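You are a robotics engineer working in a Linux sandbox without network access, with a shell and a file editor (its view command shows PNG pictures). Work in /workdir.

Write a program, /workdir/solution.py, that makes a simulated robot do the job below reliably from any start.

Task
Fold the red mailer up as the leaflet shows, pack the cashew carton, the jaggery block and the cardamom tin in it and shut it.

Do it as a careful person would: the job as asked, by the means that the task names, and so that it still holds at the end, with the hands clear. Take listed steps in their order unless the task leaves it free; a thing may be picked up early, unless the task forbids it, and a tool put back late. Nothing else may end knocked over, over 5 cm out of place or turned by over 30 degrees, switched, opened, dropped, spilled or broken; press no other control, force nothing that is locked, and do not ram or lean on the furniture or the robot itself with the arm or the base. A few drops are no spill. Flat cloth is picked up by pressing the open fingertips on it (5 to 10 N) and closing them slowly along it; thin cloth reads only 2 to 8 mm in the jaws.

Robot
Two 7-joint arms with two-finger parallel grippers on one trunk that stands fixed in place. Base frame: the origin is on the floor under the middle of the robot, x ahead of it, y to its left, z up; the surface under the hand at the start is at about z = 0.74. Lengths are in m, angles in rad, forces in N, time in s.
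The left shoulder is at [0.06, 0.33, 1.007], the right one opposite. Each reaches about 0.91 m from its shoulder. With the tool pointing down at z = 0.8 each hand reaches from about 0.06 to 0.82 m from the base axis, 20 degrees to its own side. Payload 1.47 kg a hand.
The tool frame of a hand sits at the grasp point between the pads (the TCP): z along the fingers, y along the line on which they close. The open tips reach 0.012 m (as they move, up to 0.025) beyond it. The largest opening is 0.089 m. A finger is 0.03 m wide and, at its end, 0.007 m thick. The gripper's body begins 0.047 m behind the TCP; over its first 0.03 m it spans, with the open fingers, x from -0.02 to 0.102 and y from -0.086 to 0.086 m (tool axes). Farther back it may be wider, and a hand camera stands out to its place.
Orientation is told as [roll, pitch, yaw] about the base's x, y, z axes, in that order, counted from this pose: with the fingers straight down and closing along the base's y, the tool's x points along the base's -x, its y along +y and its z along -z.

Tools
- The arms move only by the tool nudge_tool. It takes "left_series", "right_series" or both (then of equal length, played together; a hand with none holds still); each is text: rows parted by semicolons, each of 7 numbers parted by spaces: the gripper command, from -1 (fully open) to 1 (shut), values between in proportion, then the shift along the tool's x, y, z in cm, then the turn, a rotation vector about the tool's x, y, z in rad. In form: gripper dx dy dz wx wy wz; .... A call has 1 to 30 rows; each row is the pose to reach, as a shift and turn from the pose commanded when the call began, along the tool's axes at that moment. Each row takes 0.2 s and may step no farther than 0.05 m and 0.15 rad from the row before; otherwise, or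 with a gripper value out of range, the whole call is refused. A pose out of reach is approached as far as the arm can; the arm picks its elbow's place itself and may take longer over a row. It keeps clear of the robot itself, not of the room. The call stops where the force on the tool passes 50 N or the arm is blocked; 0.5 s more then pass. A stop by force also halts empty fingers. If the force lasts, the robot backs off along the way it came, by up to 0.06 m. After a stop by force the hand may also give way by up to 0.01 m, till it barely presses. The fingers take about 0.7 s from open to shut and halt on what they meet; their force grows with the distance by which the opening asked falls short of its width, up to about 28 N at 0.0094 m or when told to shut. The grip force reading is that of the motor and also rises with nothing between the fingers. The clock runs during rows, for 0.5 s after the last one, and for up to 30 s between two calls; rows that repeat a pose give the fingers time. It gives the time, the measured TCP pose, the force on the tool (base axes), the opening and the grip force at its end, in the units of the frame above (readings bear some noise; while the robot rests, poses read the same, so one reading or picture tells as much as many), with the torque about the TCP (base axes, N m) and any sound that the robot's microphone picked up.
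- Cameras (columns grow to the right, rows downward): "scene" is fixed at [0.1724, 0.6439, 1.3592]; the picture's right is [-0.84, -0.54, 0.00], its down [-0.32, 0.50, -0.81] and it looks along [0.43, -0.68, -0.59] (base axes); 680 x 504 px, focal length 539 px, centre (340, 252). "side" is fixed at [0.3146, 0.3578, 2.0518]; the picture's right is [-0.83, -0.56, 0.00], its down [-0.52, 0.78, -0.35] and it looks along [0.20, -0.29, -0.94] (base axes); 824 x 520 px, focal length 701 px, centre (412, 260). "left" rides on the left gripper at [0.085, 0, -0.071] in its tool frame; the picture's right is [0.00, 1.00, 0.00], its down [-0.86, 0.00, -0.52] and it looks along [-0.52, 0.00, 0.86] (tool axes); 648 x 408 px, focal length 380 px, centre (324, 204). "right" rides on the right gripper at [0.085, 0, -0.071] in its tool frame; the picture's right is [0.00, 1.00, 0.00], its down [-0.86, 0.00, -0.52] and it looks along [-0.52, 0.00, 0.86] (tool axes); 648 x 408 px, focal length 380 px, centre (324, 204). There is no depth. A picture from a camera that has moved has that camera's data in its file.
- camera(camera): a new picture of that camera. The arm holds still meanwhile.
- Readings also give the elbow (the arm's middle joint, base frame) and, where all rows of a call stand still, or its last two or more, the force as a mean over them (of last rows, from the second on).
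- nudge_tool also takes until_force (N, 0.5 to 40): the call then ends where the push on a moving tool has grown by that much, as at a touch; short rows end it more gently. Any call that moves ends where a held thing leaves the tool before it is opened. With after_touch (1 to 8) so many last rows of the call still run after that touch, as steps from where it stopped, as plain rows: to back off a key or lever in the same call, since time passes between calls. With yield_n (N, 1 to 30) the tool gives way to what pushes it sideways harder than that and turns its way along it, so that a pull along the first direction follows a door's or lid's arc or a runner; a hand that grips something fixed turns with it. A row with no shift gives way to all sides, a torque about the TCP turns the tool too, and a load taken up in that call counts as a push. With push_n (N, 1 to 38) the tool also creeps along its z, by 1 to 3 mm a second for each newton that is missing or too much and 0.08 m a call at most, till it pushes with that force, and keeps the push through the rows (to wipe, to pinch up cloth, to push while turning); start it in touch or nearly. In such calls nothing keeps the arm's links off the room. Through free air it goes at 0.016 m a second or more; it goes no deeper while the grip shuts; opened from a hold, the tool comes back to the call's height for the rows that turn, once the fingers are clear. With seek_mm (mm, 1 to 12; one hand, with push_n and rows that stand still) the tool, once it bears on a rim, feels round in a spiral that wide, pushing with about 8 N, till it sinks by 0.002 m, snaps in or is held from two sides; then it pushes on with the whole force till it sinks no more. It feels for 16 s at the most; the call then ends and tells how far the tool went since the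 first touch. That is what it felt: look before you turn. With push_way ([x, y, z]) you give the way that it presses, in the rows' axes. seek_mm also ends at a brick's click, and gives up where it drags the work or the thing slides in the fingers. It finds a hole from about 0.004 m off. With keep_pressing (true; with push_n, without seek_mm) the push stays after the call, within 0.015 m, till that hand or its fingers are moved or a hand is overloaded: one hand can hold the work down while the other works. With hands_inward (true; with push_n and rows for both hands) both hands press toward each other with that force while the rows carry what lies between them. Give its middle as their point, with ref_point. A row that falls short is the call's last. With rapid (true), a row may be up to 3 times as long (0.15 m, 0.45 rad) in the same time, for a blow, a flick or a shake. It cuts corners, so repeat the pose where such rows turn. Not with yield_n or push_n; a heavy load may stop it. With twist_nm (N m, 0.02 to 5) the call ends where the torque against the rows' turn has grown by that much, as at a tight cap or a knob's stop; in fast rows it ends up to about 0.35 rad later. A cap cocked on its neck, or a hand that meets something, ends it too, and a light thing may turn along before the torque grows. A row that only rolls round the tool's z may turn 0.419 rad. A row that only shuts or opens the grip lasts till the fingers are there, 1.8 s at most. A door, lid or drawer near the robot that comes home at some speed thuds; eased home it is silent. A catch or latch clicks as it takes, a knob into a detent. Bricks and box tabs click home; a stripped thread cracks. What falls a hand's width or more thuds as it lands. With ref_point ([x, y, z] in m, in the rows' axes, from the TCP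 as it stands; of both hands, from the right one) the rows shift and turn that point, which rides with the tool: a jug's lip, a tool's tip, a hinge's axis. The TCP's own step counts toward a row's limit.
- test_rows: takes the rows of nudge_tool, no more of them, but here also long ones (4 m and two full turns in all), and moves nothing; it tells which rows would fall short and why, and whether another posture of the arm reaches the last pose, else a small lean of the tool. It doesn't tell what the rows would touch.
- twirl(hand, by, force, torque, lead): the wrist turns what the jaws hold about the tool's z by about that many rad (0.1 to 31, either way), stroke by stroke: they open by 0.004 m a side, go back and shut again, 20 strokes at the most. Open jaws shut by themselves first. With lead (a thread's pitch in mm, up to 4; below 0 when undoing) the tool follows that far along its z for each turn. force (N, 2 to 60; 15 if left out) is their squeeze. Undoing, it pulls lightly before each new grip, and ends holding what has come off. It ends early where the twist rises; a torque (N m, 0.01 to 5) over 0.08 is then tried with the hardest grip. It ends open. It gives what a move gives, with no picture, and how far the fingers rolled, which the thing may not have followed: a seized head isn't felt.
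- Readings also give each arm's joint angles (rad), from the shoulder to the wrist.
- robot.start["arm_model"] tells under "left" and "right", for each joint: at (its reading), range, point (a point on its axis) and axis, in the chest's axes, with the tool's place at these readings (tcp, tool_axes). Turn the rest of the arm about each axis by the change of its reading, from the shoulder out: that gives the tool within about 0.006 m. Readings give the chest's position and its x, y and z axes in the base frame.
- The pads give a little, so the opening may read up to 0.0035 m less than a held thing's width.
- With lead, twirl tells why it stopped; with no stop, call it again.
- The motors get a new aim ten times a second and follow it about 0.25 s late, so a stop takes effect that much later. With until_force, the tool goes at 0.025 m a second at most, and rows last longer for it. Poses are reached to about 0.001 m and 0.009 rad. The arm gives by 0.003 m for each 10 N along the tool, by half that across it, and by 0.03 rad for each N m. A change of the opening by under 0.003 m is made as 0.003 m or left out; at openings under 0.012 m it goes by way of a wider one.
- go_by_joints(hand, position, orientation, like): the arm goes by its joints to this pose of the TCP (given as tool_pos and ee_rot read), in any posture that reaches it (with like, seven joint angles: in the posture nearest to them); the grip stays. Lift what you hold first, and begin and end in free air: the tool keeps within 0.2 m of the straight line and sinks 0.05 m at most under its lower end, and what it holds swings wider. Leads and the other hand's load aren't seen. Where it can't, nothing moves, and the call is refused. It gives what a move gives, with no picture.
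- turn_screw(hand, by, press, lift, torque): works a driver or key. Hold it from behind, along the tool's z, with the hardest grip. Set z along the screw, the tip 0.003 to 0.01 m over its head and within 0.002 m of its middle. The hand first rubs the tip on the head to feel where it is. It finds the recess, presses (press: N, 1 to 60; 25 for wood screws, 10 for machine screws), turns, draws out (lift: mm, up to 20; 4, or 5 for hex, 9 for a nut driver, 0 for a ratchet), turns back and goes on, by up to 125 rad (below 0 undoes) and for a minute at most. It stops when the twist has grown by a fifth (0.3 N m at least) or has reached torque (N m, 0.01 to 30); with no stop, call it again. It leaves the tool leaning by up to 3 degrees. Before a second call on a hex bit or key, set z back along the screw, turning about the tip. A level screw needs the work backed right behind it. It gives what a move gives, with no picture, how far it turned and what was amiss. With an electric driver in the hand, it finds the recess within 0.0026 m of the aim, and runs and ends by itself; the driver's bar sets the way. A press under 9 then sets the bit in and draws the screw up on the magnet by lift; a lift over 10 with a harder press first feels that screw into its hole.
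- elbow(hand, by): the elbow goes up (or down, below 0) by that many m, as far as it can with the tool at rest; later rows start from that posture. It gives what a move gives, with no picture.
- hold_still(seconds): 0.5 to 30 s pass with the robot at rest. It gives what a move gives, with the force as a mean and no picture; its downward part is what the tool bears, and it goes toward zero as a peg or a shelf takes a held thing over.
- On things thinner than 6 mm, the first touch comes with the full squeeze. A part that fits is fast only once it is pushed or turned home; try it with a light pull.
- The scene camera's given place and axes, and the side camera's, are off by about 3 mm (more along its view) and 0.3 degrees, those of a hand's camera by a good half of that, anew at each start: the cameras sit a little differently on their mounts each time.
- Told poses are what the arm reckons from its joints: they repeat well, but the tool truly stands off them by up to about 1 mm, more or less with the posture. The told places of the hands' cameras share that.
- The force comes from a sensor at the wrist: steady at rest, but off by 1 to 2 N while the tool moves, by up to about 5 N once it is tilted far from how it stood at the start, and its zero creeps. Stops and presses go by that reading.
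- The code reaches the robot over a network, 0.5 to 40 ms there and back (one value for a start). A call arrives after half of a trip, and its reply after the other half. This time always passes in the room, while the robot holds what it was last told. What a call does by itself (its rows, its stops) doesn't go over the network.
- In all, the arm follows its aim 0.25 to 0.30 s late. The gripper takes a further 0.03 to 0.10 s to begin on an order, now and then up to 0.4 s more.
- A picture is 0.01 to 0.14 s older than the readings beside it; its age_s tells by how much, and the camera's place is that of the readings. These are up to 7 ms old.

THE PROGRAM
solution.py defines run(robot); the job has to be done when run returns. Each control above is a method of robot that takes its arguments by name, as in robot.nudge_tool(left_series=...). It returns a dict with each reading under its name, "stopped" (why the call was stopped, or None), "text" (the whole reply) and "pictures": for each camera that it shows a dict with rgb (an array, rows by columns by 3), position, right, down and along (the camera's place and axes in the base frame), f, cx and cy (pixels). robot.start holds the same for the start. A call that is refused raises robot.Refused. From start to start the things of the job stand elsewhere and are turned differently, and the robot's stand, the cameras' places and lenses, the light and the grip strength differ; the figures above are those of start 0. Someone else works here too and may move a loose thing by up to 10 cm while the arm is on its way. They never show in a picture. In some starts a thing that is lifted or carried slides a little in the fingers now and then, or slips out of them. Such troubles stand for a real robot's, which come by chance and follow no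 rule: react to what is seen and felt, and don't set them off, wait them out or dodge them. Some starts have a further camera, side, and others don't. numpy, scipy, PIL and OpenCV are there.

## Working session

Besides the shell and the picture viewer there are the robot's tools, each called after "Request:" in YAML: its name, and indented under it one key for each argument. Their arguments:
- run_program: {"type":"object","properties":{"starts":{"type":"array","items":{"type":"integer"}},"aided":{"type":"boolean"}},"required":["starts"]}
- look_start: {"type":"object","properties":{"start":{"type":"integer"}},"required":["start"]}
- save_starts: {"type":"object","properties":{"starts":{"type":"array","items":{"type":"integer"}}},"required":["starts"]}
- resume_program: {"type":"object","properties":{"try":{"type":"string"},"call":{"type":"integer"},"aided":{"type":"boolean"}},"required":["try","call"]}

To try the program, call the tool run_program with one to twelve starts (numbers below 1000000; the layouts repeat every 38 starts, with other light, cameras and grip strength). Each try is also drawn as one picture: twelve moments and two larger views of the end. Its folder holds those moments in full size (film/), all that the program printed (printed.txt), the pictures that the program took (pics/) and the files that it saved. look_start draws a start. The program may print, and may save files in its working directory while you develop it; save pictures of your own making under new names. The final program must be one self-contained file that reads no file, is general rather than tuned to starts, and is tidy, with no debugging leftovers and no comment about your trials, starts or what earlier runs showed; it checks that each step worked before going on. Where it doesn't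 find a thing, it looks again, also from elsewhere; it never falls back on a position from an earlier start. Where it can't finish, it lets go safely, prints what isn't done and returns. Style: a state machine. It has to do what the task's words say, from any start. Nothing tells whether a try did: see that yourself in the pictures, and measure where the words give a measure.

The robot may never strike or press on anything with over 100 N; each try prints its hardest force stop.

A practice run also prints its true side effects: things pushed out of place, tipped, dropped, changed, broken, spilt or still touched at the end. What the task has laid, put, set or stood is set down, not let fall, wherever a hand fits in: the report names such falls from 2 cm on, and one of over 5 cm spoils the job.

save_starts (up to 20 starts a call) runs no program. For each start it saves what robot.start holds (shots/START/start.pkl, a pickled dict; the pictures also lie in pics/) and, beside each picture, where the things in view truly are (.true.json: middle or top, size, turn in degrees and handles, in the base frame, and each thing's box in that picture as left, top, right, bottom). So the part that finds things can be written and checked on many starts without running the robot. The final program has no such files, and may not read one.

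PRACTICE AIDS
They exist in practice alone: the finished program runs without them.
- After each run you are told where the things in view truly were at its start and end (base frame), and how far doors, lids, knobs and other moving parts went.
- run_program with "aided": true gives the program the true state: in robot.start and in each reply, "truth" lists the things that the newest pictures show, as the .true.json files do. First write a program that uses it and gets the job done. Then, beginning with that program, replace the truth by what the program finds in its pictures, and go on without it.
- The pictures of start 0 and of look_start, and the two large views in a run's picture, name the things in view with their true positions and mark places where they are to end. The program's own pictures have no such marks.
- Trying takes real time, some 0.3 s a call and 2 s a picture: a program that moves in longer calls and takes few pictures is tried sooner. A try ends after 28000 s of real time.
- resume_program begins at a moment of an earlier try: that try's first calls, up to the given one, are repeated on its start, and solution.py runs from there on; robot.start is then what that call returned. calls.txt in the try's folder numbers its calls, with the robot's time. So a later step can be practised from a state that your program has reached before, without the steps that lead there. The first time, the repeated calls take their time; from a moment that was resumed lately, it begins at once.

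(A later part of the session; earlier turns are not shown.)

Request:
run_program:
  starts: [13349,6160,5133,12322,25,28,321,10268]
  aided: true

```text
start 13349: the program ran to its end; ended at 759 s after 410 calls; force stops 0; side effects: none; picture: runs/077_start13349/film.png
truly, at the start (base frame, m): red mailer middle [0.511, 0.171, 0.741], turned -104.0 degrees; cashew carton middle [0.538, -0.137, 0.758], turned -69.0 degrees; red mailer inside top [0.514, 0.17, 0.743], turned -104.0 degrees; jaggery block middle [0.451, -0.176, 0.758], turned -62.0 degrees; cardamom tin middle [0.625, -0.098, 0.758], turned -66.0 degrees; goods board middle [0.538, -0.137, 0.744], turned -66.0 degrees; red mailer left front ear middle [0.45, 0.306, 0.741], turned to -0.0 degrees (shut 90.0, open 0.0); red mailer front wall middle [0.421, 0.193, 0.741], turned to 0.0 degrees (shut 90.0, open 0.0); red mailer left outer wall middle [0.542, 0.294, 0.741], turned to -0.0 degrees (shut 90.0, open 0.0); red mailer left wall top middle [0.551, 0.331, 0.741], turned to 0.0 degrees (shut 90.0, open 0.0); red mailer right inner wall middle [0.461, -0.025, 0.741], turned to 0.0 degrees (shut 90.0, open 0.0); red mailer left inner wall middle [0.56, 0.366, 0.741], turned to 0.0 degrees (shut 90.0, open 0.0); red mailer right front ear middle [0.393, 0.08, 0.741], turned to -0.0 degrees (shut 90.0, open 0.0); red mailer left back ear middle [0.628, 0.261, 0.741], turned to 0.0 degrees (shut 90.0, open 0.0); red mailer right wall top middle [0.47, 0.011, 0.741], turned to 0.0 degrees (shut 90.0, open 0.0); red mailer back wall middle [0.601, 0.148, 0.741], turned to -0.0 degrees (shut 90.0, open 0.0)
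truly, at the end (base frame, m): red mailer middle [0.563, 0.203, 0.741], turned -85.0 degrees; red mailer right wall top middle [0.57, 0.113, 0.81], turned to 83.6 degrees (shut 90.0, open 0.0); red mailer left wall top middle [0.556, 0.293, 0.81], turned to 88.6 degrees (shut 90.0, open 0.0); red mailer right lid wing middle [0.571, 0.121, 0.782], turned to 89.1 degrees (shut 90.0, open 0.0); red mailer left lid wing middle [0.558, 0.285, 0.782], turned to 89.1 degrees (shut 90.0, open 0.0); red mailer right outer wall middle [0.571, 0.109, 0.776], turned to 89.6 degrees (shut 90.0, open 0.0); red mailer right inner wall middle [0.57, 0.117, 0.777], turned to 95.8 degrees (shut 90.0, open 0.0); red mailer left outer wall middle [0.556, 0.296, 0.776], turned to 89.6 degrees (shut 90.0, open 0.0); red mailer left inner wall middle [0.556, 0.289, 0.776], turned to 90.8 degrees (shut 90.0, open 0.0); red mailer lid middle [0.564, 0.203, 0.807], turned to 91.5 degrees (shut 90.0, open 0.0); red mailer tuck flap middle [0.507, 0.198, 0.774], turned to 88.1 degrees (shut 90.0, open 0.0); red mailer front wall middle [0.504, 0.198, 0.775], turned to 89.4 degrees (shut 90.0, open 0.0); red mailer back wall middle [0.621, 0.207, 0.776], turned to 90.8 degrees (shut 90.0, open 0.0); goods board middle [0.538, -0.137, 0.744], turned -66.0 degrees; blue napkin middle [0.692, 0.619, 0.754], its own corners [[0.714, 0.65, 0.741], [0.767, 0.598, 0.742], [0.74, 0.567, 0.749], [0.6, 0.702, 0.741]], 33% lying open; mailer leaflet middle [0.94, 0.102, 0.873], turned -86.0 degrees
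truly, parts that move: red mailer left front ear turns from 90 (shut) to 0 (open) degrees: -0 at the start, -6.7 to 152.5 on the way, 89.5 at the end; red mailer front wall turns from 90 (shut) to 0 (open) degrees: 0 at the start, 0 to 138.2 on the way, 89.4 at the end; red mailer left outer wall turns from 90 (shut) to 0 (open) degrees: -0 at the start, -0 to 90.4 on the way, 89.6 at the end; red mailer left wall top turns from 90 (shut) to 0 (open) degrees: 0 at the start, -2.8 to 89.8 on the way, 88.6 at the end; red mailer right inner wall turns from 90 (shut) to 0 (open) degrees: 0 at the start, 0 to 136.8 on the way, 95.8 at the end; red mailer left inner wall turns from 90 (shut) to 0 (open) degrees: 0 at the start, 0 to 140.8 on the way, 90.8 at the end; red mailer right front ear turns from 90 (shut) to 0 (open) degrees: -0 at the start, -6.7 to 152.3 on the way, 89.5 at the end; red mailer left back ear turns from 90 (shut) to 0 (open) degrees: 0 at the start, 0 to 147.3 on the way, 89.5 at the end
The mailer is folded, packed and shut.
end F=89 B=91 lfe=90 lO=90 lT=89 rfe=90 rO=90 rT=84 rI=96 lI=91 rbe=90 rW=89 L=92 lbe=90 lW=89 K=88

start 6160: the program ran to its end; ended at 798 s after 405 calls; force stops 0; side effects: none; picture: runs/077_start6160/film.png
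truly, at the start (base frame, m): red mailer middle [0.604, 0.241, 0.741], turned -49.0 degrees; cashew carton middle [0.692, -0.076, 0.758], turned 73.0 degrees; red mailer inside top [0.607, 0.243, 0.743], turned -49.0 degrees; jaggery block middle [0.784, -0.1, 0.758], turned 80.0 degrees; cardamom tin middle [0.6, -0.052, 0.758], turned 76.0 degrees; red mailer left front ear middle [0.459, 0.269, 0.741], turned to -0.0 degrees (shut 90.0, open 0.0); red mailer front wall middle [0.534, 0.18, 0.741], turned to 0.0 degrees (shut 90.0, open 0.0); folded red t-shirt middle [0.612, -0.569, 0.771], turned -89.0 degrees; red mailer left outer wall middle [0.521, 0.337, 0.741], turned to -0.0 degrees (shut 90.0, open 0.0); red mailer left wall top middle [0.496, 0.365, 0.741], turned to 0.0 degrees (shut 90.0, open 0.0); red mailer left inner wall middle [0.472, 0.393, 0.741], turned to 0.0 degrees (shut 90.0, open 0.0); folded teal t-shirt middle [0.615, -0.565, 0.75], turned -91.0 degrees; red mailer right front ear middle [0.611, 0.093, 0.741], turned to -0.0 degrees (shut 90.0, open 0.0); red mailer left back ear middle [0.597, 0.389, 0.741], turned to 0.0 degrees (shut 90.0, open 0.0); red mailer back wall middle [0.675, 0.302, 0.741], turned to -0.0 degrees (shut 90.0, open 0.0); red mailer right outer wall middle [0.687, 0.144, 0.741], turned to -0.0 degrees (shut 90.0, open 0.0)
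truly, at the end (base frame, m): red mailer middle [0.565, 0.243, 0.741], turned -86.0 degrees; red mailer right wall top middle [0.571, 0.153, 0.81], turned to 83.2 degrees (shut 90.0, open 0.0); red mailer left wall top middle [0.559, 0.333, 0.81], turned to 87.6 degrees (shut 90.0, open 0.0); red mailer right lid wing middle [0.572, 0.161, 0.782], turned to 89.1 degrees (shut 90.0, open 0.0); red mailer left lid wing middle [0.56, 0.325, 0.782], turned to 89.1 degrees (shut 90.0, open 0.0); red mailer right outer wall middle [0.572, 0.15, 0.776], turned to 89.6 degrees (shut 90.0, open 0.0); red mailer left outer wall middle [0.558, 0.336, 0.776], turned to 89.6 degrees (shut 90.0, open 0.0); red mailer right inner wall middle [0.571, 0.157, 0.777], turned to 96.1 degrees (shut 90.0, open 0.0); red mailer left inner wall middle [0.559, 0.329, 0.776], turned to 91.8 degrees (shut 90.0, open 0.0); red mailer lid middle [0.566, 0.243, 0.807], turned to 91.5 degrees (shut 90.0, open 0.0); red mailer tuck flap middle [0.509, 0.239, 0.774], turned to 88.1 degrees (shut 90.0, open 0.0); red mailer front wall middle [0.506, 0.239, 0.775], turned to 89.4 degrees (shut 90.0, open 0.0); red mailer back wall middle [0.623, 0.247, 0.776], turned to 90.8 degrees (shut 90.0, open 0.0); goods board middle [0.692, -0.076, 0.744], turned 76.0 degrees; blue napkin middle [0.793, 0.619, 0.754], its own corners [[0.814, 0.649, 0.741], [0.868, 0.597, 0.742], [0.84, 0.567, 0.749], [0.701, 0.701, 0.741]], 33% lying open
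truly, parts that move: red mailer left front ear turns from 90 (shut) to 0 (open) degrees: -0 at the start, -3.4 to 151.4 on the way, 89.5 at the end; red mailer front wall turns from 90 (shut) to 0 (open) degrees: 0 at the start, 0 to 136.3 on the way, 89.4 at the end; red mailer left outer wall turns from 90 (shut) to 0 (open) degrees: -0 at the start, -0 to 90.4 on the way, 89.6 at the end; red mailer left wall top turns from 90 (shut) to 0 (open) degrees: 0 at the start, -2.9 to 88.8 on the way, 87.6 at the end; red mailer left inner wall turns from 90 (shut) to 0 (open) degrees: 0 at the start, 0 to 140.3 on the way, 91.8 at the end; red mailer right front ear turns from 90 (shut) to 0 (open) degrees: -0 at the start, -3.4 to 152.8 on the way, 89.5 at the end; red mailer left back ear turns from 90 (shut) to 0 (open) degrees: 0 at the start, -6.8 to 150.4 on the way, 89.5 at the end; red mailer back wall turns from 90 (shut) to 0 (open) degrees: -0 at the start, -0 to 91.1 on the way, 90.8 at the end
The mailer is folded, packed and shut.
end F=89 B=91 lfe=90 lbe=90 lO=90 lT=88 lI=92 rfe=90 rO=90 rT=83 lW=89 L=92 rbe=90 K=88 rI=96 rW=89

start 5133: the program ran to its end; ended at 890 s after 459 calls; force stops 0; side effects: none; picture: runs/077_start5133/film.png
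truly, at the start (base frame, m): red mailer middle [0.572, 0.297, 0.741], turned -81.0 degrees; cashew carton middle [0.644, -0.183, 0.758], turned -151.0 degrees; red mailer inside top [0.576, 0.298, 0.743], turned -81.0 degrees; jaggery block middle [0.593, -0.102, 0.758], turned -144.0 degrees; cardamom tin middle [0.694, -0.264, 0.758], turned -148.0 degrees; red mailer front wall middle [0.48, 0.282, 0.741], turned to 0.0 degrees (shut 90.0, open 0.0); red mailer right front ear middle [0.5, 0.168, 0.741], turned to -0.0 degrees (shut 90.0, open 0.0); goods board middle [0.644, -0.183, 0.744], turned -148.0 degrees; red mailer left front ear middle [0.463, 0.397, 0.741], turned to -0.0 degrees (shut 90.0, open 0.0); red mailer right outer wall middle [0.592, 0.171, 0.741], turned to -0.0 degrees (shut 90.0, open 0.0); red mailer right wall top middle [0.598, 0.134, 0.741], turned to 0.0 degrees (shut 90.0, open 0.0); red mailer left outer wall middle [0.552, 0.423, 0.741], turned to -0.0 degrees (shut 90.0, open 0.0); red mailer right inner wall middle [0.604, 0.098, 0.741], turned to 0.0 degrees (shut 90.0, open 0.0); red mailer left wall top middle [0.546, 0.46, 0.741], turned to 0.0 degrees (shut 90.0, open 0.0); red mailer back wall middle [0.664, 0.312, 0.741], turned to -0.0 degrees (shut 90.0, open 0.0); red mailer left inner wall middle [0.54, 0.496, 0.741], turned to 0.0 degrees (shut 90.0, open 0.0)
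truly, at the end (base frame, m): red mailer middle [0.568, 0.191, 0.741], turned -86.0 degrees; red mailer right wall top middle [0.575, 0.101, 0.81], turned to 84.8 degrees (shut 90.0, open 0.0); red mailer left wall top middle [0.561, 0.281, 0.81], turned to 87.7 degrees (shut 90.0, open 0.0); red mailer right lid wing middle [0.576, 0.109, 0.782], turned to 89.1 degrees (shut 90.0, open 0.0); red mailer left lid wing middle [0.563, 0.273, 0.782], turned to 89.1 degrees (shut 90.0, open 0.0); red mailer right outer wall middle [0.575, 0.098, 0.776], turned to 89.6 degrees (shut 90.0, open 0.0); red mailer left outer wall middle [0.561, 0.284, 0.776], turned to 89.6 degrees (shut 90.0, open 0.0); red mailer right inner wall middle [0.575, 0.105, 0.777], turned to 94.6 degrees (shut 90.0, open 0.0); red mailer left inner wall middle [0.561, 0.277, 0.776], turned to 91.7 degrees (shut 90.0, open 0.0); red mailer lid middle [0.568, 0.191, 0.807], turned to 91.5 degrees (shut 90.0, open 0.0); red mailer tuck flap middle [0.512, 0.187, 0.774], turned to 88.1 degrees (shut 90.0, open 0.0); red mailer front wall middle [0.509, 0.186, 0.775], turned to 89.5 degrees (shut 90.0, open 0.0); red mailer back wall middle [0.626, 0.196, 0.776], turned to 90.8 degrees (shut 90.0, open 0.0); goods board middle [0.644, -0.183, 0.744], turned -148.0 degrees; blue napkin middle [0.842, 0.619, 0.754], its own corners [[0.864, 0.65, 0.741], [0.917, 0.598, 0.742], [0.89, 0.567, 0.749], [0.75, 0.702, 0.741]], 33% lying open
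truly, parts that move: red mailer front wall turns from 90 (shut) to 0 (open) degrees: 0 at the start, 0 to 137.3 on the way, 89.5 at the end; red mailer right front ear turns from 90 (shut) to 0 (open) degrees: -0 at the start, -5.1 to 154.4 on the way, 89.5 at the end; red mailer left front ear turns from 90 (shut) to 0 (open) degrees: -0 at the start, -5.1 to 152.4 on the way, 89.5 at the end; red mailer right outer wall turns from 90 (shut) to 0 (open) degrees: -0 at the start, -0.1 to 90.5 on the way, 89.6 at the end; red mailer right wall top turns from 90 (shut) to 0 (open) degrees: 0 at the start, -2.6 to 89.3 on the way, 84.8 at the end; red mailer left outer wall turns from 90 (shut) to 0 (open) degrees: -0 at the start, -0 to 90.4 on the way, 89.6 at the end; red mailer right inner wall turns from 90 (shut) to 0 (open) degrees: 0 at the start, 0 to 139.7 on the way, 94.6 at the end; red mailer left wall top turns from 90 (shut) to 0 (open) degrees: 0 at the start, -2.7 to 90 on the way, 87.7 at the end
raise_front: stopped in row 8 (right hand): the arm was blocked (hand on something outside); the commanded pose is now the measured one
raise_front: stopped in row 8 (right hand): the arm was blocked (hand on something outside); the commanded pose is now the measured one
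The mailer is folded, packed and shut.
end F=90 B=91 lfe=90 lO=90 lT=88 rfe=90 rbe=90 rO=90 rT=85 rI=95 L=92 rW=89 lbe=90 lI=92 lW=89 K=88

start 12322: the program ran to its end; ended at 758 s after 395 calls; force stops 0; side effects: none; picture: runs/077_start12322/film.png
truly, at the start (base frame, m): red mailer middle [0.433, 0.117, 0.741], turned -126.0 degrees; cashew carton middle [0.534, -0.223, 0.758], turned -72.0 degrees; red mailer inside top [0.436, 0.115, 0.743], turned -126.0 degrees; jaggery block middle [0.446, -0.257, 0.758], turned -65.0 degrees; cardamom tin middle [0.623, -0.189, 0.758], turned -69.0 degrees; goods board middle [0.534, -0.223, 0.744], turned -69.0 degrees; red mailer back wall middle [0.509, 0.063, 0.741], turned to -0.0 degrees (shut 90.0, open 0.0); red mailer front wall middle [0.358, 0.171, 0.741], turned to 0.0 degrees (shut 90.0, open 0.0); red mailer left outer wall middle [0.507, 0.221, 0.741], turned to -0.0 degrees (shut 90.0, open 0.0); red mailer right outer wall middle [0.359, 0.014, 0.741], turned to -0.0 degrees (shut 90.0, open 0.0); red mailer left back ear middle [0.575, 0.159, 0.741], turned to 0.0 degrees (shut 90.0, open 0.0); red mailer right back ear middle [0.44, -0.03, 0.741], turned to 0.0 degrees (shut 90.0, open 0.0); red mailer left front ear middle [0.426, 0.265, 0.741], turned to -0.0 degrees (shut 90.0, open 0.0); red mailer left wall top middle [0.529, 0.252, 0.741], turned to 0.0 degrees (shut 90.0, open 0.0); red mailer right front ear middle [0.291, 0.076, 0.741], turned to -0.0 degrees (shut 90.0, open 0.0); red mailer lid middle [0.583, 0.01, 0.741], turned to -0.0 degrees (shut 90.0, open 0.0)
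truly, at the end (base frame, m): red mailer middle [0.561, 0.103, 0.741], turned -86.0 degrees; red mailer right wall top middle [0.568, 0.013, 0.81], turned to 83.7 degrees (shut 90.0, open 0.0); red mailer left wall top middle [0.555, 0.193, 0.81], turned to 83.4 degrees (shut 90.0, open 0.0); red mailer right lid wing middle [0.568, 0.021, 0.782], turned to 89.1 degrees (shut 90.0, open 0.0); red mailer left lid wing middle [0.557, 0.185, 0.782], turned to 89.1 degrees (shut 90.0, open 0.0); red mailer right outer wall middle [0.568, 0.01, 0.776], turned to 89.6 degrees (shut 90.0, open 0.0); red mailer left outer wall middle [0.555, 0.196, 0.776], turned to 89.6 degrees (shut 90.0, open 0.0); red mailer right inner wall middle [0.567, 0.017, 0.777], turned to 95.7 degrees (shut 90.0, open 0.0); red mailer left inner wall middle [0.555, 0.189, 0.777], turned to 95.9 degrees (shut 90.0, open 0.0); red mailer lid middle [0.562, 0.103, 0.807], turned to 91.5 degrees (shut 90.0, open 0.0); red mailer tuck flap middle [0.505, 0.099, 0.774], turned to 88.1 degrees (shut 90.0, open 0.0); red mailer front wall middle [0.502, 0.099, 0.775], turned to 89.4 degrees (shut 90.0, open 0.0); red mailer back wall middle [0.62, 0.107, 0.776], turned to 90.8 degrees (shut 90.0, open 0.0); goods board middle [0.534, -0.223, 0.744], turned -69.0 degrees; blue napkin middle [0.692, 0.519, 0.754], its own corners [[0.714, 0.55, 0.741], [0.767, 0.498, 0.742], [0.74, 0.467, 0.749], [0.6, 0.602, 0.741]], 33% lying open; mailer leaflet middle [0.954, 0.079, 0.873], turned -88.0 degrees
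truly, parts that move: red mailer back wall turns from 90 (shut) to 0 (open) degrees: -0 at the start, -0 to 91.1 on the way, 90.8 at the end; red mailer front wall turns from 90 (shut) to 0 (open) degrees: 0 at the start, 0 to 138.5 on the way, 89.4 at the end; red mailer left outer wall turns from 90 (shut) to 0 (open) degrees: -0 at the start, -0 to 90.4 on the way, 89.6 at the end; red mailer right outer wall turns from 90 (shut) to 0 (open) degrees: -0 at the start, -0.1 to 90.5 on the way, 89.6 at the end; red mailer left back ear turns from 90 (shut) to 0 (open) degrees: 0 at the start, -8.9 to 150.5 on the way, 89.5 at the end; red mailer right back ear turns from 90 (shut) to 0 (open) degrees: 0 at the start, -8.9 to 150 on the way, 89.5 at the end; red mailer left front ear turns from 90 (shut) to 0 (open) degrees: -0 at the start, -7.4 to 152.2 on the way, 89.5 at the end; red mailer left wall top turns from 90 (shut) to 0 (open) degrees: 0 at the start, -2.8 to 84.6 on the way, 83.4 at the end
The mailer is folded, packed and shut.
end F=89 B=91 lfe=90 lbe=90 lO=90 lT=83 lI=96 rfe=90 rO=90 rW=89 rbe=90 rI=96 rT=84 L=92 lW=89 K=88

start 25: the program ran to its end; ended at 729 s after 397 calls; force stops 0; side effects: none; picture: runs/077_start25/film.png
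truly, at the start (base frame, m): red mailer middle [0.456, 0.084, 0.741], turned -87.0 degrees; cashew carton middle [0.602, -0.29, 0.758], turned 120.0 degrees; red mailer inside top [0.46, 0.085, 0.743], turned -87.0 degrees; jaggery block middle [0.682, -0.239, 0.758], turned 127.0 degrees; cardamom tin middle [0.522, -0.342, 0.758], turned 123.0 degrees; goods board middle [0.602, -0.29, 0.744], turned 123.0 degrees; red mailer front wall middle [0.364, 0.079, 0.741], turned to 0.0 degrees (shut 90.0, open 0.0); red mailer right front ear middle [0.371, -0.037, 0.741], turned to -0.0 degrees (shut 90.0, open 0.0); red mailer right inner wall middle [0.468, -0.117, 0.741], turned to 0.0 degrees (shut 90.0, open 0.0); red mailer right outer wall middle [0.463, -0.043, 0.741], turned to -0.0 degrees (shut 90.0, open 0.0); red mailer left front ear middle [0.358, 0.195, 0.741], turned to -0.0 degrees (shut 90.0, open 0.0); red mailer right wall top middle [0.466, -0.08, 0.741], turned to 0.0 degrees (shut 90.0, open 0.0); red mailer back wall middle [0.549, 0.09, 0.741], turned to -0.0 degrees (shut 90.0, open 0.0); red mailer left outer wall middle [0.449, 0.212, 0.741], turned to -0.0 degrees (shut 90.0, open 0.0); red mailer right back ear middle [0.554, -0.026, 0.741], turned to 0.0 degrees (shut 90.0, open 0.0); red mailer left wall top middle [0.447, 0.249, 0.741], turned to 0.0 degrees (shut 90.0, open 0.0)
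truly, at the end (base frame, m): red mailer middle [0.562, 0.079, 0.741], turned -86.0 degrees; red mailer right wall top middle [0.569, -0.011, 0.81], turned to 78.9 degrees (shut 90.0, open 0.0); red mailer left wall top middle [0.556, 0.169, 0.81], turned to 86.8 degrees (shut 90.0, open 0.0); red mailer left lid wing middle [0.558, 0.161, 0.782], turned to 89.1 degrees (shut 90.0, open 0.0); red mailer right lid wing middle [0.57, -0.003, 0.782], turned to 89.1 degrees (shut 90.0, open 0.0); red mailer left outer wall middle [0.556, 0.172, 0.776], turned to 89.6 degrees (shut 90.0, open 0.0); red mailer right outer wall middle [0.569, -0.015, 0.776], turned to 89.7 degrees (shut 90.0, open 0.0); red mailer right inner wall middle [0.569, -0.008, 0.777], turned to 100.4 degrees (shut 90.0, open 0.0); red mailer left inner wall middle [0.556, 0.165, 0.776], turned to 92.5 degrees (shut 90.0, open 0.0); red mailer lid middle [0.563, 0.079, 0.807], turned to 91.5 degrees (shut 90.0, open 0.0); red mailer tuck flap middle [0.506, 0.075, 0.774], turned to 88.1 degrees (shut 90.0, open 0.0); red mailer front wall middle [0.503, 0.074, 0.775], turned to 89.3 degrees (shut 90.0, open 0.0); red mailer back wall middle [0.621, 0.083, 0.776], turned to 90.8 degrees (shut 90.0, open 0.0); goods board middle [0.602, -0.29, 0.744], turned 123.0 degrees; blue napkin middle [0.692, 0.519, 0.754], its own corners [[0.714, 0.55, 0.741], [0.767, 0.498, 0.742], [0.74, 0.467, 0.749], [0.6, 0.602, 0.741]], 33% lying open; mailer leaflet middle [0.926, 0.049, 0.873], turned -94.0 degrees
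truly, parts that move: red mailer front wall turns from 90 (shut) to 0 (open) degrees: 0 at the start, 0 to 138.6 on the way, 89.3 at the end; red mailer right front ear turns from 90 (shut) to 0 (open) degrees: -0 at the start, -7.6 to 151.7 on the way, 89.5 at the end; red mailer right inner wall turns from 90 (shut) to 0 (open) degrees: 0 at the start, 0 to 140.5 on the way, 100.4 at the end; red mailer right outer wall turns from 90 (shut) to 0 (open) degrees: -0 at the start, -0 to 90.4 on the way, 89.7 at the end; red mailer left front ear turns from 90 (shut) to 0 (open) degrees: -0 at the start, -7.6 to 154.2 on the way, 89.5 at the end; red mailer right wall top turns from 90 (shut) to 0 (open) degrees: 0 at the start, -2.6 to 83.7 on the way, 78.9 at the end; red mailer back wall turns from 90 (shut) to 0 (open) degrees: -0 at the start, -0 to 91.1 on the way, 90.8 at the end; red mailer left outer wall turns from 90 (shut) to 0 (open) degrees: -0 at the start, -0 to 90.4 on the way, 89.6 at the end
The mailer is folded, packed and shut.
end F=89 B=91 lfe=90 lbe=90 lO=90 lT=87 lI=92 rfe=90 rT=79 rI=100 rO=90 L=92 rbe=90 rW=89 K=88 lW=89

start 28: the program ran to its end; ended at 751 s after 394 calls; force stops 0; side effects: none; picture: runs/077_start28/film.png
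truly, at the start (base frame, m): red mailer middle [0.506, 0.232, 0.741], turned -78.0 degrees; cashew carton middle [0.567, -0.205, 0.758], turned 126.0 degrees; red mailer inside top [0.51, 0.233, 0.743], turned -78.0 degrees; jaggery block middle [0.641, -0.145, 0.758], turned 133.0 degrees; cardamom tin middle [0.494, -0.264, 0.758], turned 129.0 degrees; red mailer front wall middle [0.415, 0.213, 0.741], turned to 0.0 degrees (shut 90.0, open 0.0); red mailer left front ear middle [0.393, 0.327, 0.741], turned to -0.0 degrees (shut 90.0, open 0.0); red mailer left outer wall middle [0.48, 0.357, 0.741], turned to -0.0 degrees (shut 90.0, open 0.0); goods board middle [0.567, -0.205, 0.744], turned 129.0 degrees; red mailer left wall top middle [0.473, 0.393, 0.741], turned to 0.0 degrees (shut 90.0, open 0.0); red mailer back wall middle [0.598, 0.251, 0.741], turned to -0.0 degrees (shut 90.0, open 0.0); red mailer left back ear middle [0.572, 0.364, 0.741], turned to 0.0 degrees (shut 90.0, open 0.0); red mailer left inner wall middle [0.465, 0.429, 0.741], turned to 0.0 degrees (shut 90.0, open 0.0); red mailer right front ear middle [0.44, 0.1, 0.741], turned to -0.0 degrees (shut 90.0, open 0.0); red mailer right outer wall middle [0.532, 0.107, 0.741], turned to -0.0 degrees (shut 90.0, open 0.0); red mailer right back ear middle [0.62, 0.137, 0.741], turned to 0.0 degrees (shut 90.0, open 0.0)
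truly, at the end (base frame, m): red mailer right wall top middle [0.572, 0.068, 0.81], turned to 82.8 degrees (shut 90.0, open 0.0); red mailer left wall top middle [0.557, 0.248, 0.81], turned to 87.9 degrees (shut 90.0, open 0.0); red mailer right lid wing middle [0.573, 0.076, 0.782], turned to 89.1 degrees (shut 90.0, open 0.0); red mailer left lid wing middle [0.559, 0.24, 0.782], turned to 89.1 degrees (shut 90.0, open 0.0); red mailer right outer wall middle [0.573, 0.065, 0.776], turned to 89.6 degrees (shut 90.0, open 0.0); red mailer right inner wall middle [0.572, 0.072, 0.777], turned to 96.6 degrees (shut 90.0, open 0.0); red mailer left outer wall middle [0.557, 0.251, 0.776], turned to 89.6 degrees (shut 90.0, open 0.0); red mailer left inner wall middle [0.557, 0.244, 0.776], turned to 91.5 degrees (shut 90.0, open 0.0); red mailer lid middle [0.565, 0.158, 0.807], turned to 91.5 degrees (shut 90.0, open 0.0); red mailer tuck flap middle [0.509, 0.153, 0.774], turned to 88.1 degrees (shut 90.0, open 0.0); red mailer front wall middle [0.505, 0.153, 0.775], turned to 89.5 degrees (shut 90.0, open 0.0); red mailer back wall middle [0.623, 0.163, 0.776], turned to 90.8 degrees (shut 90.0, open 0.0); goods board middle [0.567, -0.205, 0.744], turned 129.0 degrees; blue napkin middle [0.792, 0.619, 0.754], its own corners [[0.814, 0.65, 0.741], [0.867, 0.598, 0.742], [0.84, 0.567, 0.749], [0.7, 0.702, 0.741]], 33% lying open
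truly, parts that move: red mailer front wall turns from 90 (shut) to 0 (open) degrees: 0 at the start, 0 to 138.4 on the way, 89.5 at the end; red mailer left front ear turns from 90 (shut) to 0 (open) degrees: -0 at the start, -7.1 to 152.8 on the way, 89.5 at the end; red mailer left outer wall turns from 90 (shut) to 0 (open) degrees: -0 at the start, -0 to 90.5 on the way, 89.6 at the end; red mailer left wall top turns from 90 (shut) to 0 (open) degrees: 0 at the start, -2.8 to 89.2 on the way, 87.9 at the end; red mailer back wall turns from 90 (shut) to 0 (open) degrees: -0 at the start, -0 to 91.1 on the way, 90.8 at the end; red mailer left back ear turns from 90 (shut) to 0 (open) degrees: 0 at the start, -7.4 to 150.4 on the way, 89.5 at the end; red mailer left inner wall turns from 90 (shut) to 0 (open) degrees: 0 at the start, 0 to 140.6 on the way, 91.5 at the end; red mailer right front ear turns from 90 (shut) to 0 (open) degrees: -0 at the start, -7.1 to 153.2 on the way, 89.5 at the end
The mailer is folded, packed and shut.
end F=90 B=91 lfe=90 lO=90 lT=88 rfe=90 rbe=90 rO=90 rT=83 rI=97 L=92 rW=89 lbe=90 lI=92 lW=89 K=88

start 321: the program ran to its end; ended at 745 s after 403 calls; force stops 0; side effects: none; picture: runs/077_start321/film.png
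truly, at the start (base frame, m): red mailer middle [0.52, 0.193, 0.741], turned -111.0 degrees; cashew carton middle [0.608, -0.226, 0.758], turned -97.0 degrees; red mailer inside top [0.523, 0.192, 0.743], turned -111.0 degrees; jaggery block middle [0.513, -0.219, 0.758], turned -90.0 degrees; cardamom tin middle [0.703, -0.234, 0.758], turned -94.0 degrees; red mailer right front ear middle [0.393, 0.117, 0.741], turned to -0.0 degrees (shut 90.0, open 0.0); red mailer right outer wall middle [0.474, 0.074, 0.741], turned to -0.0 degrees (shut 90.0, open 0.0); red mailer front wall middle [0.433, 0.226, 0.741], turned to 0.0 degrees (shut 90.0, open 0.0); red mailer right wall top middle [0.461, 0.039, 0.741], turned to 0.0 degrees (shut 90.0, open 0.0); red mailer right inner wall middle [0.448, 0.005, 0.741], turned to 0.0 degrees (shut 90.0, open 0.0); red mailer right back ear middle [0.564, 0.052, 0.741], turned to 0.0 degrees (shut 90.0, open 0.0); red mailer back wall middle [0.607, 0.16, 0.741], turned to -0.0 degrees (shut 90.0, open 0.0); red mailer left front ear middle [0.475, 0.334, 0.741], turned to -0.0 degrees (shut 90.0, open 0.0); red mailer left outer wall middle [0.565, 0.312, 0.741], turned to -0.0 degrees (shut 90.0, open 0.0); goods board middle [0.608, -0.226, 0.744], turned -94.0 degrees; red mailer right lid wing middle [0.654, 0.027, 0.741], turned to 0.0 degrees (shut 90.0, open 0.0)
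truly, at the end (base frame, m): red mailer middle [0.564, 0.083, 0.741], turned -85.0 degrees; red mailer right wall top middle [0.571, -0.007, 0.81], turned to 76.7 degrees (shut 90.0, open 0.0); red mailer left wall top middle [0.557, 0.173, 0.81], turned to 86.3 degrees (shut 90.0, open 0.0); red mailer right lid wing middle [0.572, 0.001, 0.782], turned to 89.1 degrees (shut 90.0, open 0.0); red mailer left lid wing middle [0.559, 0.165, 0.782], turned to 89.1 degrees (shut 90.0, open 0.0); red mailer right outer wall middle [0.571, -0.01, 0.776], turned to 89.7 degrees (shut 90.0, open 0.0); red mailer right inner wall middle [0.571, -0.003, 0.778], turned to 102.5 degrees (shut 90.0, open 0.0); red mailer left outer wall middle [0.556, 0.176, 0.776], turned to 89.6 degrees (shut 90.0, open 0.0); red mailer left inner wall middle [0.557, 0.169, 0.776], turned to 93.1 degrees (shut 90.0, open 0.0); red mailer lid middle [0.564, 0.083, 0.807], turned to 91.5 degrees (shut 90.0, open 0.0); red mailer tuck flap middle [0.508, 0.078, 0.774], turned to 88.1 degrees (shut 90.0, open 0.0); red mailer front wall middle [0.505, 0.078, 0.775], turned to 89.4 degrees (shut 90.0, open 0.0); red mailer back wall middle [0.622, 0.088, 0.776], turned to 90.8 degrees (shut 90.0, open 0.0); goods board middle [0.608, -0.226, 0.744], turned -94.0 degrees
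truly, parts that move: red mailer right front ear turns from 90 (shut) to 0 (open) degrees: -0 at the start, -5.7 to 153.3 on the way, 89.5 at the end; red mailer right outer wall turns from 90 (shut) to 0 (open) degrees: -0 at the start, -0 to 90.4 on the way, 89.7 at the end; red mailer front wall turns from 90 (shut) to 0 (open) degrees: 0 at the start, 0 to 137.7 on the way, 89.4 at the end; red mailer right wall top turns from 90 (shut) to 0 (open) degrees: 0 at the start, -2.6 to 81.3 on the way, 76.7 at the end; red mailer right inner wall turns from 90 (shut) to 0 (open) degrees: 0 at the start, 0 to 141 on the way, 102.5 at the end; red mailer right back ear turns from 90 (shut) to 0 (open) degrees: 0 at the start, 0 to 147.8 on the way, 89.6 at the end; red mailer back wall turns from 90 (shut) to 0 (open) degrees: -0 at the start, -0 to 91.1 on the way, 90.8 at the end; red mailer left front ear turns from 90 (shut) to 0 (open) degrees: -0 at the start, -5.7 to 152.3 on the way, 89.5 at the end
The mailer is folded, packed and shut.
end F=89 B=91 lfe=90 lO=90 lT=86 rfe=90 rbe=90 rO=90 rT=77 rI=102 rW=89 L=92 lbe=90 lI=93 lW=89 K=88

start 10268: the program ran to its end; ended at 801 s after 418 calls; force stops 0; side effects: none; picture: runs/077_start10268/film.png
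truly, at the start (base frame, m): red mailer middle [0.537, 0.168, 0.741], turned -70.0 degrees; cashew carton middle [0.575, -0.195, 0.758], turned -128.0 degrees; red mailer inside top [0.541, 0.169, 0.743], turned -70.0 degrees; jaggery block middle [0.498, -0.141, 0.758], turned -121.0 degrees; cardamom tin middle [0.653, -0.25, 0.758], turned -125.0 degrees; red mailer front wall middle [0.45, 0.136, 0.741], turned to 0.0 degrees (shut 90.0, open 0.0); goods board middle [0.575, -0.195, 0.744], turned -125.0 degrees; red mailer left front ear middle [0.412, 0.246, 0.741], turned to -0.0 degrees (shut 90.0, open 0.0); red mailer right front ear middle [0.491, 0.027, 0.741], turned to -0.0 degrees (shut 90.0, open 0.0); red mailer left outer wall middle [0.494, 0.288, 0.741], turned to -0.0 degrees (shut 90.0, open 0.0); red mailer right outer wall middle [0.581, 0.048, 0.741], turned to -0.0 degrees (shut 90.0, open 0.0); red mailer left wall top middle [0.481, 0.323, 0.741], turned to 0.0 degrees (shut 90.0, open 0.0); red mailer back wall middle [0.625, 0.199, 0.741], turned to -0.0 degrees (shut 90.0, open 0.0); red mailer right wall top middle [0.594, 0.013, 0.741], turned to 0.0 degrees (shut 90.0, open 0.0); red mailer left inner wall middle [0.469, 0.357, 0.741], turned to 0.0 degrees (shut 90.0, open 0.0); red mailer left back ear middle [0.584, 0.308, 0.741], turned to 0.0 degrees (shut 90.0, open 0.0)
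truly, at the end (base frame, m): red mailer middle [0.563, 0.173, 0.741], turned -86.0 degrees; red mailer right wall top middle [0.57, 0.083, 0.81], turned to 84.5 degrees (shut 90.0, open 0.0); red mailer left wall top middle [0.556, 0.262, 0.81], turned to 86.8 degrees (shut 90.0, open 0.0); red mailer right lid wing middle [0.571, 0.09, 0.782], turned to 89.1 degrees (shut 90.0, open 0.0); red mailer left lid wing middle [0.558, 0.255, 0.782], turned to 89.1 degrees (shut 90.0, open 0.0); red mailer right outer wall middle [0.57, 0.079, 0.776], turned to 89.6 degrees (shut 90.0, open 0.0); red mailer left outer wall middle [0.556, 0.266, 0.776], turned to 89.6 degrees (shut 90.0, open 0.0); red mailer right inner wall middle [0.57, 0.086, 0.777], turned to 94.9 degrees (shut 90.0, open 0.0); red mailer left inner wall middle [0.557, 0.259, 0.776], turned to 92.6 degrees (shut 90.0, open 0.0); red mailer lid middle [0.564, 0.173, 0.807], turned to 91.5 degrees (shut 90.0, open 0.0); red mailer tuck flap middle [0.507, 0.168, 0.774], turned to 88.1 degrees (shut 90.0, open 0.0); red mailer front wall middle [0.504, 0.168, 0.775], turned to 89.3 degrees (shut 90.0, open 0.0); red mailer back wall middle [0.622, 0.177, 0.776], turned to 90.8 degrees (shut 90.0, open 0.0); goods board middle [0.575, -0.195, 0.744], turned -125.0 degrees; blue napkin middle [0.792, 0.619, 0.754], its own corners [[0.814, 0.65, 0.741], [0.867, 0.598, 0.742], [0.84, 0.567, 0.749], [0.7, 0.702, 0.741]], 33% lying open
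truly, parts that move: red mailer front wall turns from 90 (shut) to 0 (open) degrees: 0 at the start, 0 to 138.7 on the way, 89.3 at the end; red mailer left front ear turns from 90 (shut) to 0 (open) degrees: -0 at the start, -7.8 to 153.8 on the way, 89.5 at the end; red mailer right front ear turns from 90 (shut) to 0 (open) degrees: -0 at the start, -7.8 to 152.4 on the way, 89.5 at the end; red mailer left outer wall turns from 90 (shut) to 0 (open) degrees: -0 at the start, -0 to 90.5 on the way, 89.6 at the end; red mailer right outer wall turns from 90 (shut) to 0 (open) degrees: -0 at the start, -0.2 to 90.5 on the way, 89.6 at the end; red mailer left wall top turns from 90 (shut) to 0 (open) degrees: 0 at the start, -2.8 to 88.2 on the way, 86.8 at the end; red mailer back wall turns from 90 (shut) to 0 (open) degrees: -0 at the start, -0 to 91.1 on the way, 90.8 at the end; red mailer right wall top turns from 90 (shut) to 0 (open) degrees: 0 at the start, -2.7 to 88.9 on the way, 84.5 at the end
pack: the left hand cannot get there
letting go: the left hand cannot get there
The mailer is folded, packed and shut.
end F=89 lfe=90 lbe=90 lO=90 lT=87 lI=93 rfe=90 rO=90 rT=84 rI=95 B=91 L=92 lW=89 rbe=90 rW=89 K=88
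```

```bash
cd /workdir; for d in runs/077_start*; do echo "== $d"; awk '/## >> tuck_in/{f=1} f' $d/log.txt | grep -E "look[0-9]|touch|car\[|tilt" | sed -E 's/ q\[[^]]*\]//g' | cut -c1-140; done
```

```text
== runs/077_start10268
  look406 s229 at[-173 563 4] d[-0.8 -2.3 0.2] F96/90 B91 L72 K90/103 e[-0.6 0.1 -0.2]
[412] 798s touch<shut_lid r[0.6 -32. 73.6][270 25 0] F[4.3 -7.8 16.6] w0.0 m[1 0 0] F=89 L=92 K=88
  look414 s232 at[-173 563 4] d[0. 0.3 0.1] F96/89 B91 L90 K85 e[-0.6 0.4 -0.1]
== runs/077_start12322
  look383 s188 at[-104 561 4] d[-0.9 -1.9 -0.4] F96/90 B91 L66/71 K114/104 e[-0.6 -0.2 -0.1]
[389] 755s touch<shut_lid r[0.2 -32.3 73.3][270 25 0] F[-0.4 -1. 2.4] w0.0 TOUCH m[1 0 0] L=92 K=88
  look391 s235 at[-103 561 4] d[ 0.1 -0. 0. ] F96/89 B90 L90 K89 e[-0.4 -0.2 -0.1]
== runs/077_start13349
  look398 s178 at[-203 563 5] d[-0.6 -0.9 0.4] F91 B91 L65/71 K104 e[-0.3 -0.1 0.1]
[404] 757s touch<shut_lid r[-0.6 -32.1 73.9][270 25 0] F[-0.3 -1.5 2.6] w0.0 TOUCH m[0 0 0] L=92 K=88
  look406 s236 at[-203 563 5] d[-0.4 -0.5 -0. ] F91 B91 L89 K89 e[-0.7 -0.5 0.1]
== runs/077_start25
  look385 s213 at[-78 561 4] d[-0.8 -3.1 0. ] F96/89 B91 L67/70 K98/104 e[ 0.3 -1.8 -0.4]
[391] 726s touch<shut_lid r[0.5 -32. 73.5][270 25 0] F[0.8 -1.8 2.3] w0.0 TOUCH m[0 2 0] L=92 K=88
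  look393 s240 at[-79 561 4] d[-0.4 -0. 0.1] F96/89 B90 L90 K86 e[-0. -1.9 -0.3]
== runs/077_start28
  look382 s228 at[-158 564 5] d[-0.3 -0.9 0.4] F95/90 B91 L70 K107/103 e[-0.5 -0.5 -0.1]
[388] 748s touch<shut_lid r[0.1 -32.2 73.9][270 25 0] F[-0.7 -0. 2.7] w0.0 TOUCH m[0 0 0] L=92 K=88
  look390 s167 at[-159 564 5] d[-0.2 0. 0.1] F94/90 B88 L86/92 K83/88 e[-0.7 -0.5 0.1]
== runs/077_start321
  look391 s232 at[-83 563 5] d[-0.2 -0.9 0. ] F94/90 B91 L71 K93/103 e[-0.5 -0.7 0.1]
[397] 742s touch<shut_lid r[0.4 -30.7 73.2][270 25 0] F[0.3 -0.2 3.3] w0.0 TOUCH m[1 1 0] L=92 K=88
  look399 s237 at[-83 563 5] d[ 0.1 -0.1 0.1] F94/89 B91 L90 K86 e[-0.4 -0.8 0.2]
== runs/077_start5133
  look447 s254 at[-192 567 4] d[-1.4 -0.2 -0.2] F96/90 B91 L71 K94/103 e[-0.8 -0.6 -0.1]
[453] 888s touch<shut_lid r[-0.6 -31.6 73.][270 25 0] F[4.4 -7.1 16.5] w0.0 m[1 1 0] L=92 K=88
  look455 s243 at[-192 567 4] d[0.1 0.1 0. ] F96/90 B90 L90 K85 e[-0.7 -0.5 -0.1]
== runs/077_start6160
  look393 s269 at[-243 564 4] d[-0.5 -0.8 0.1] F98/90 B91 L70 K97/103 e[-0. -0.5 -0.2]
[399] 795s touch<shut_lid r[-0.4 -30.9 72.9][270 25 0] F[3.6 -5.1 15.2] w0.0 m[0 1 0] L=92 K=88
  look401 s252 at[-243 565 4] d[-0.1 0.3 -0. ] F98/89 B90 L90 K85/88 e[ 0.2 -0.4 -0.3]
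```

```bash
cd /workdir && grep -v "s views" runs/077_start5133/log.txt | awk '/## >> square_up/{exit} {print}' | grep -B5 -A1 "^## raise_front" | cut -c1-260; echo; grep -v "s views" runs/077_start10268/log.txt | grep -B6 -A12 "^## pack" | cut -c1-300
```

```text
  look8 s329 at[-298 572 9] d[-0.8 0.4 0. ] F0 B1 L-1 e[-0.8 0. -0.1]
[13] 39s raise_front r[59.8 19.9 33.9][180 31 -4] F[-0.1 -0.3 -0.4] w0.0 q[0.7 1.1 0.1 0.9 0.5 0.8 0.2] m[1 0 0]
[14] 40s hold_down<raise_front r[59.8 22.5 12.][180 31 -4] F[0.2 -0.2 0.1] w0.0 q[0.7 1.2 0.1 0.9 0.5 0.8 0.2] m[1 0 0]
[15] 41s touch<hold_down r[59.9 22.8 5.8][180 31 -4] F[0.4 -0.1 0.9] w0.0 q[0.7 1.2 0.1 0.9 0.5 0.8 0.2] TOUCH m[1 0 0]
[16] 44s push<hold_down r[59.5 23.3 5.9][180 34 -4] F[0.3 -0.9 2.] w0.0 q[0.6 1.2 0.1 0.9 0.6 0.7 0.1] !!stopped in row 8 (right hand): the arm was blocked (hand on something outside); the commanded pose is now the measured one m[0 0 0]
## raise_front: stopped in row 8 (right hand): the arm was blocked (hand on something outside); the commanded pose is now the measured one
[17] 46s release<let_go l[-29.1 -155.9 175.8][180 0 0] F[0. -0.1 0.2] w20.1 q[0.1 -0.3 0.1 2.4 0.1 1. 0.3] m[0 0 0]
--
  look30 s370 at[-297 573 9] d[-0.3 0. -0.1] F0 B1 L-1 e[-0.6 0. -0. ]
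[35] 76s raise_front r[61.9 22.5 37.][180 31 -4] F[0.3 -0. 0.3] w0.0 q[0.3 1.3 0.8 0.9 -0.4 0.8 0.6] m[1 0 0]
[36] 77s hold_down<raise_front r[58.6 21.5 9.6][180 31 -4] F[0. 0.3 0.3] w0.0 q[0.4 1.3 0.8 0.9 -0.4 0.7 0.6] m[1 0 0]
[37] 78s touch<hold_down r[59.3 21.9 6.][180 31 -4] F[0.1 0.1 1.1] w0.0 q[0.4 1.3 0.8 0.9 -0.4 0.7 0.6] TOUCH m[0 0 0]
[38] 81s push<hold_down r[59.5 22.5 5.8][180 34 -5] F[1.4 -1.4 3.8] w0.0 q[0.3 1.3 0.8 1. -0.3 0.7 0.5] !!stopped in row 8 (right hand): the arm was blocked (hand on something outside); the commanded pose is now the measured one m[0 0 0]
## raise_front: stopped in row 8 (right hand): the arm was blocked (hand on something outside); the commanded pose is now the measured one
[39] 83s release<let_go l[-27.8 -156.9 174.8][180 0 0] F[-0.1 -0. -0.3] w20.1 q[0.1 -0.3 0.1 2.4 0. 1. 0.4] m[0 0 0]

[246] 516s close_left_wall l[100.8 -69.4 199.7][0 0 -8] F[-0.5 -0.7 -0.2] w0.0 q[2.9 0.4 -2.7 2.5 0.2 0.9 -3.1] r[99.7 -70.5 199.7][0 0 -8] F[-0.2 0.1 0.] w0.0 q[-0.2 0.5 1.2 1.8 -0.6 1.1 -2.] m[0 0 0]
  look246 s301 at[-170 511 4] d[ 1. -0.9 0.2] F90 B90 L-2 lO88 e[ 0.9 -0.1 0.2]
## >> pack [250] 516s
[251] 522s park<pack r[224. -41. 150.1][0 0 -8] F[-0.3 -0.7 0.1] w0.0 q[-0.7 0.4 1.4 2.1 -0.5 0.9 -2.2] m[-1 0 0]
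[252] 523s park<pack r[224.2 -40.7 149.5][0 0 0] F[-0.2 0.1 0.] w88.8 q[-0.5 0.5 1.2 2. -0.5 1.1 -2.3] m[-1 0 0]
[253] 524s park<pack l[155.1 -54.8 177.7][0 0 -8] F[-0.4 -0.4 0.] w0.0 q[3.1 0.4 -3. 2.5 0. 0.8 -3.1] !!left hand out of reach, approached as far as the arm can: row 2 (row 2: joint 1, 3, 7 at its end (1 is at the shoulder); short by 0.01 m and 0.017 rad) m[-1 0 0]
## pack: the left hand cannot get there
[254] 526s release<let_go l[154.1 -61.6 222.9][1 -1 -8] F[-0.5 -0.3 0.1] w20.0 q[3.1 0.4 -3. 2.4 0. 1. -3.1] m[-1 0 0]
[255] 526s let_go l[154.2 -61.6 222.6][1 -1 -8] F[-0.7 -0.4 -0.1] w20.0 q[3.1 0.4 -3. 2.4 0. 1. -3.1] m[-1 0 0]
[256] 527s let_go l[160.5 -59.4 215.6][1 -1 -8] F[-0.4 -0.5 0.1] w20.0 q[3. 0.4 -3. 2.5 0. 1. -3.1] !!left hand out of reach, approached as far as the arm can: row 1 (row 1: joint 1, 3, 7 at its end (1 is at the shoulder); short by 0.025 m and 0.017 rad) m[-1 0 0]
## letting go: the left hand cannot get there
[257] 528s release<let_go r[224.4 -40.5 195.][0 0 0] F[-0.2 0.1 -0.3] w88.8 q[-0.6 0.4 1.3 1.9 -0.5 1.1 -2.3] m[-1 0 0]
[258] 529s let_go r[224.3 -40.5 194.7][0 0 0] F[-0.2 -0.1 -0.3] w88.8 q[-0.6 0.4 1.3 1.9 -0.5 1.1 -2.3] m[-1 0 0]
[259] 530s let_go r[225.4 -40.3 149.5][0 0 0] F[-0.3 -0.1 -0.2] w88.8 q[-0.5 0.5 1.2 2. -0.5 1.1 -2.3] m[-1 0 0]
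[260] 535s rearrange<take_stock l[128.4 -122.2 270.][176 0 0] F[-0.5 -0.3 -0.2] w20.0 q[0.1 -0.5 -0. 2.3 0. 1.3 0.1] m[-1 0 0]
[261] 539s rearrange<take_stock r[450.5 -161.8 270.1][184 0 0] F[-0.1 -0.1 -0.1] w88.8 q[0.1 -0.5 0. 2.4 0. 1.3 0.1] m[-1 0 0]
[262] 542s take_stock l[131. -11.6 290.9][266 0 0] F[-0.6 -0.6 0.1] w0.0 q[-0.1 -0.2 0.2 2. 0. 1.3 1.6] r[128.1 -29.5 290.3][274 0 0] F[-0.2 -0.3 0.4] w0.0 q[0.3 0.4 0.5 1.4 -0.2 1.5 2.4] m[-1 0 0]
  look262 s299 at[-170 511 4] d[-0.4 0.2 -0. ] F93 B91 L-2 e[ 0.6 -0.3 -0.1]
## >> pack [266] 542s
```

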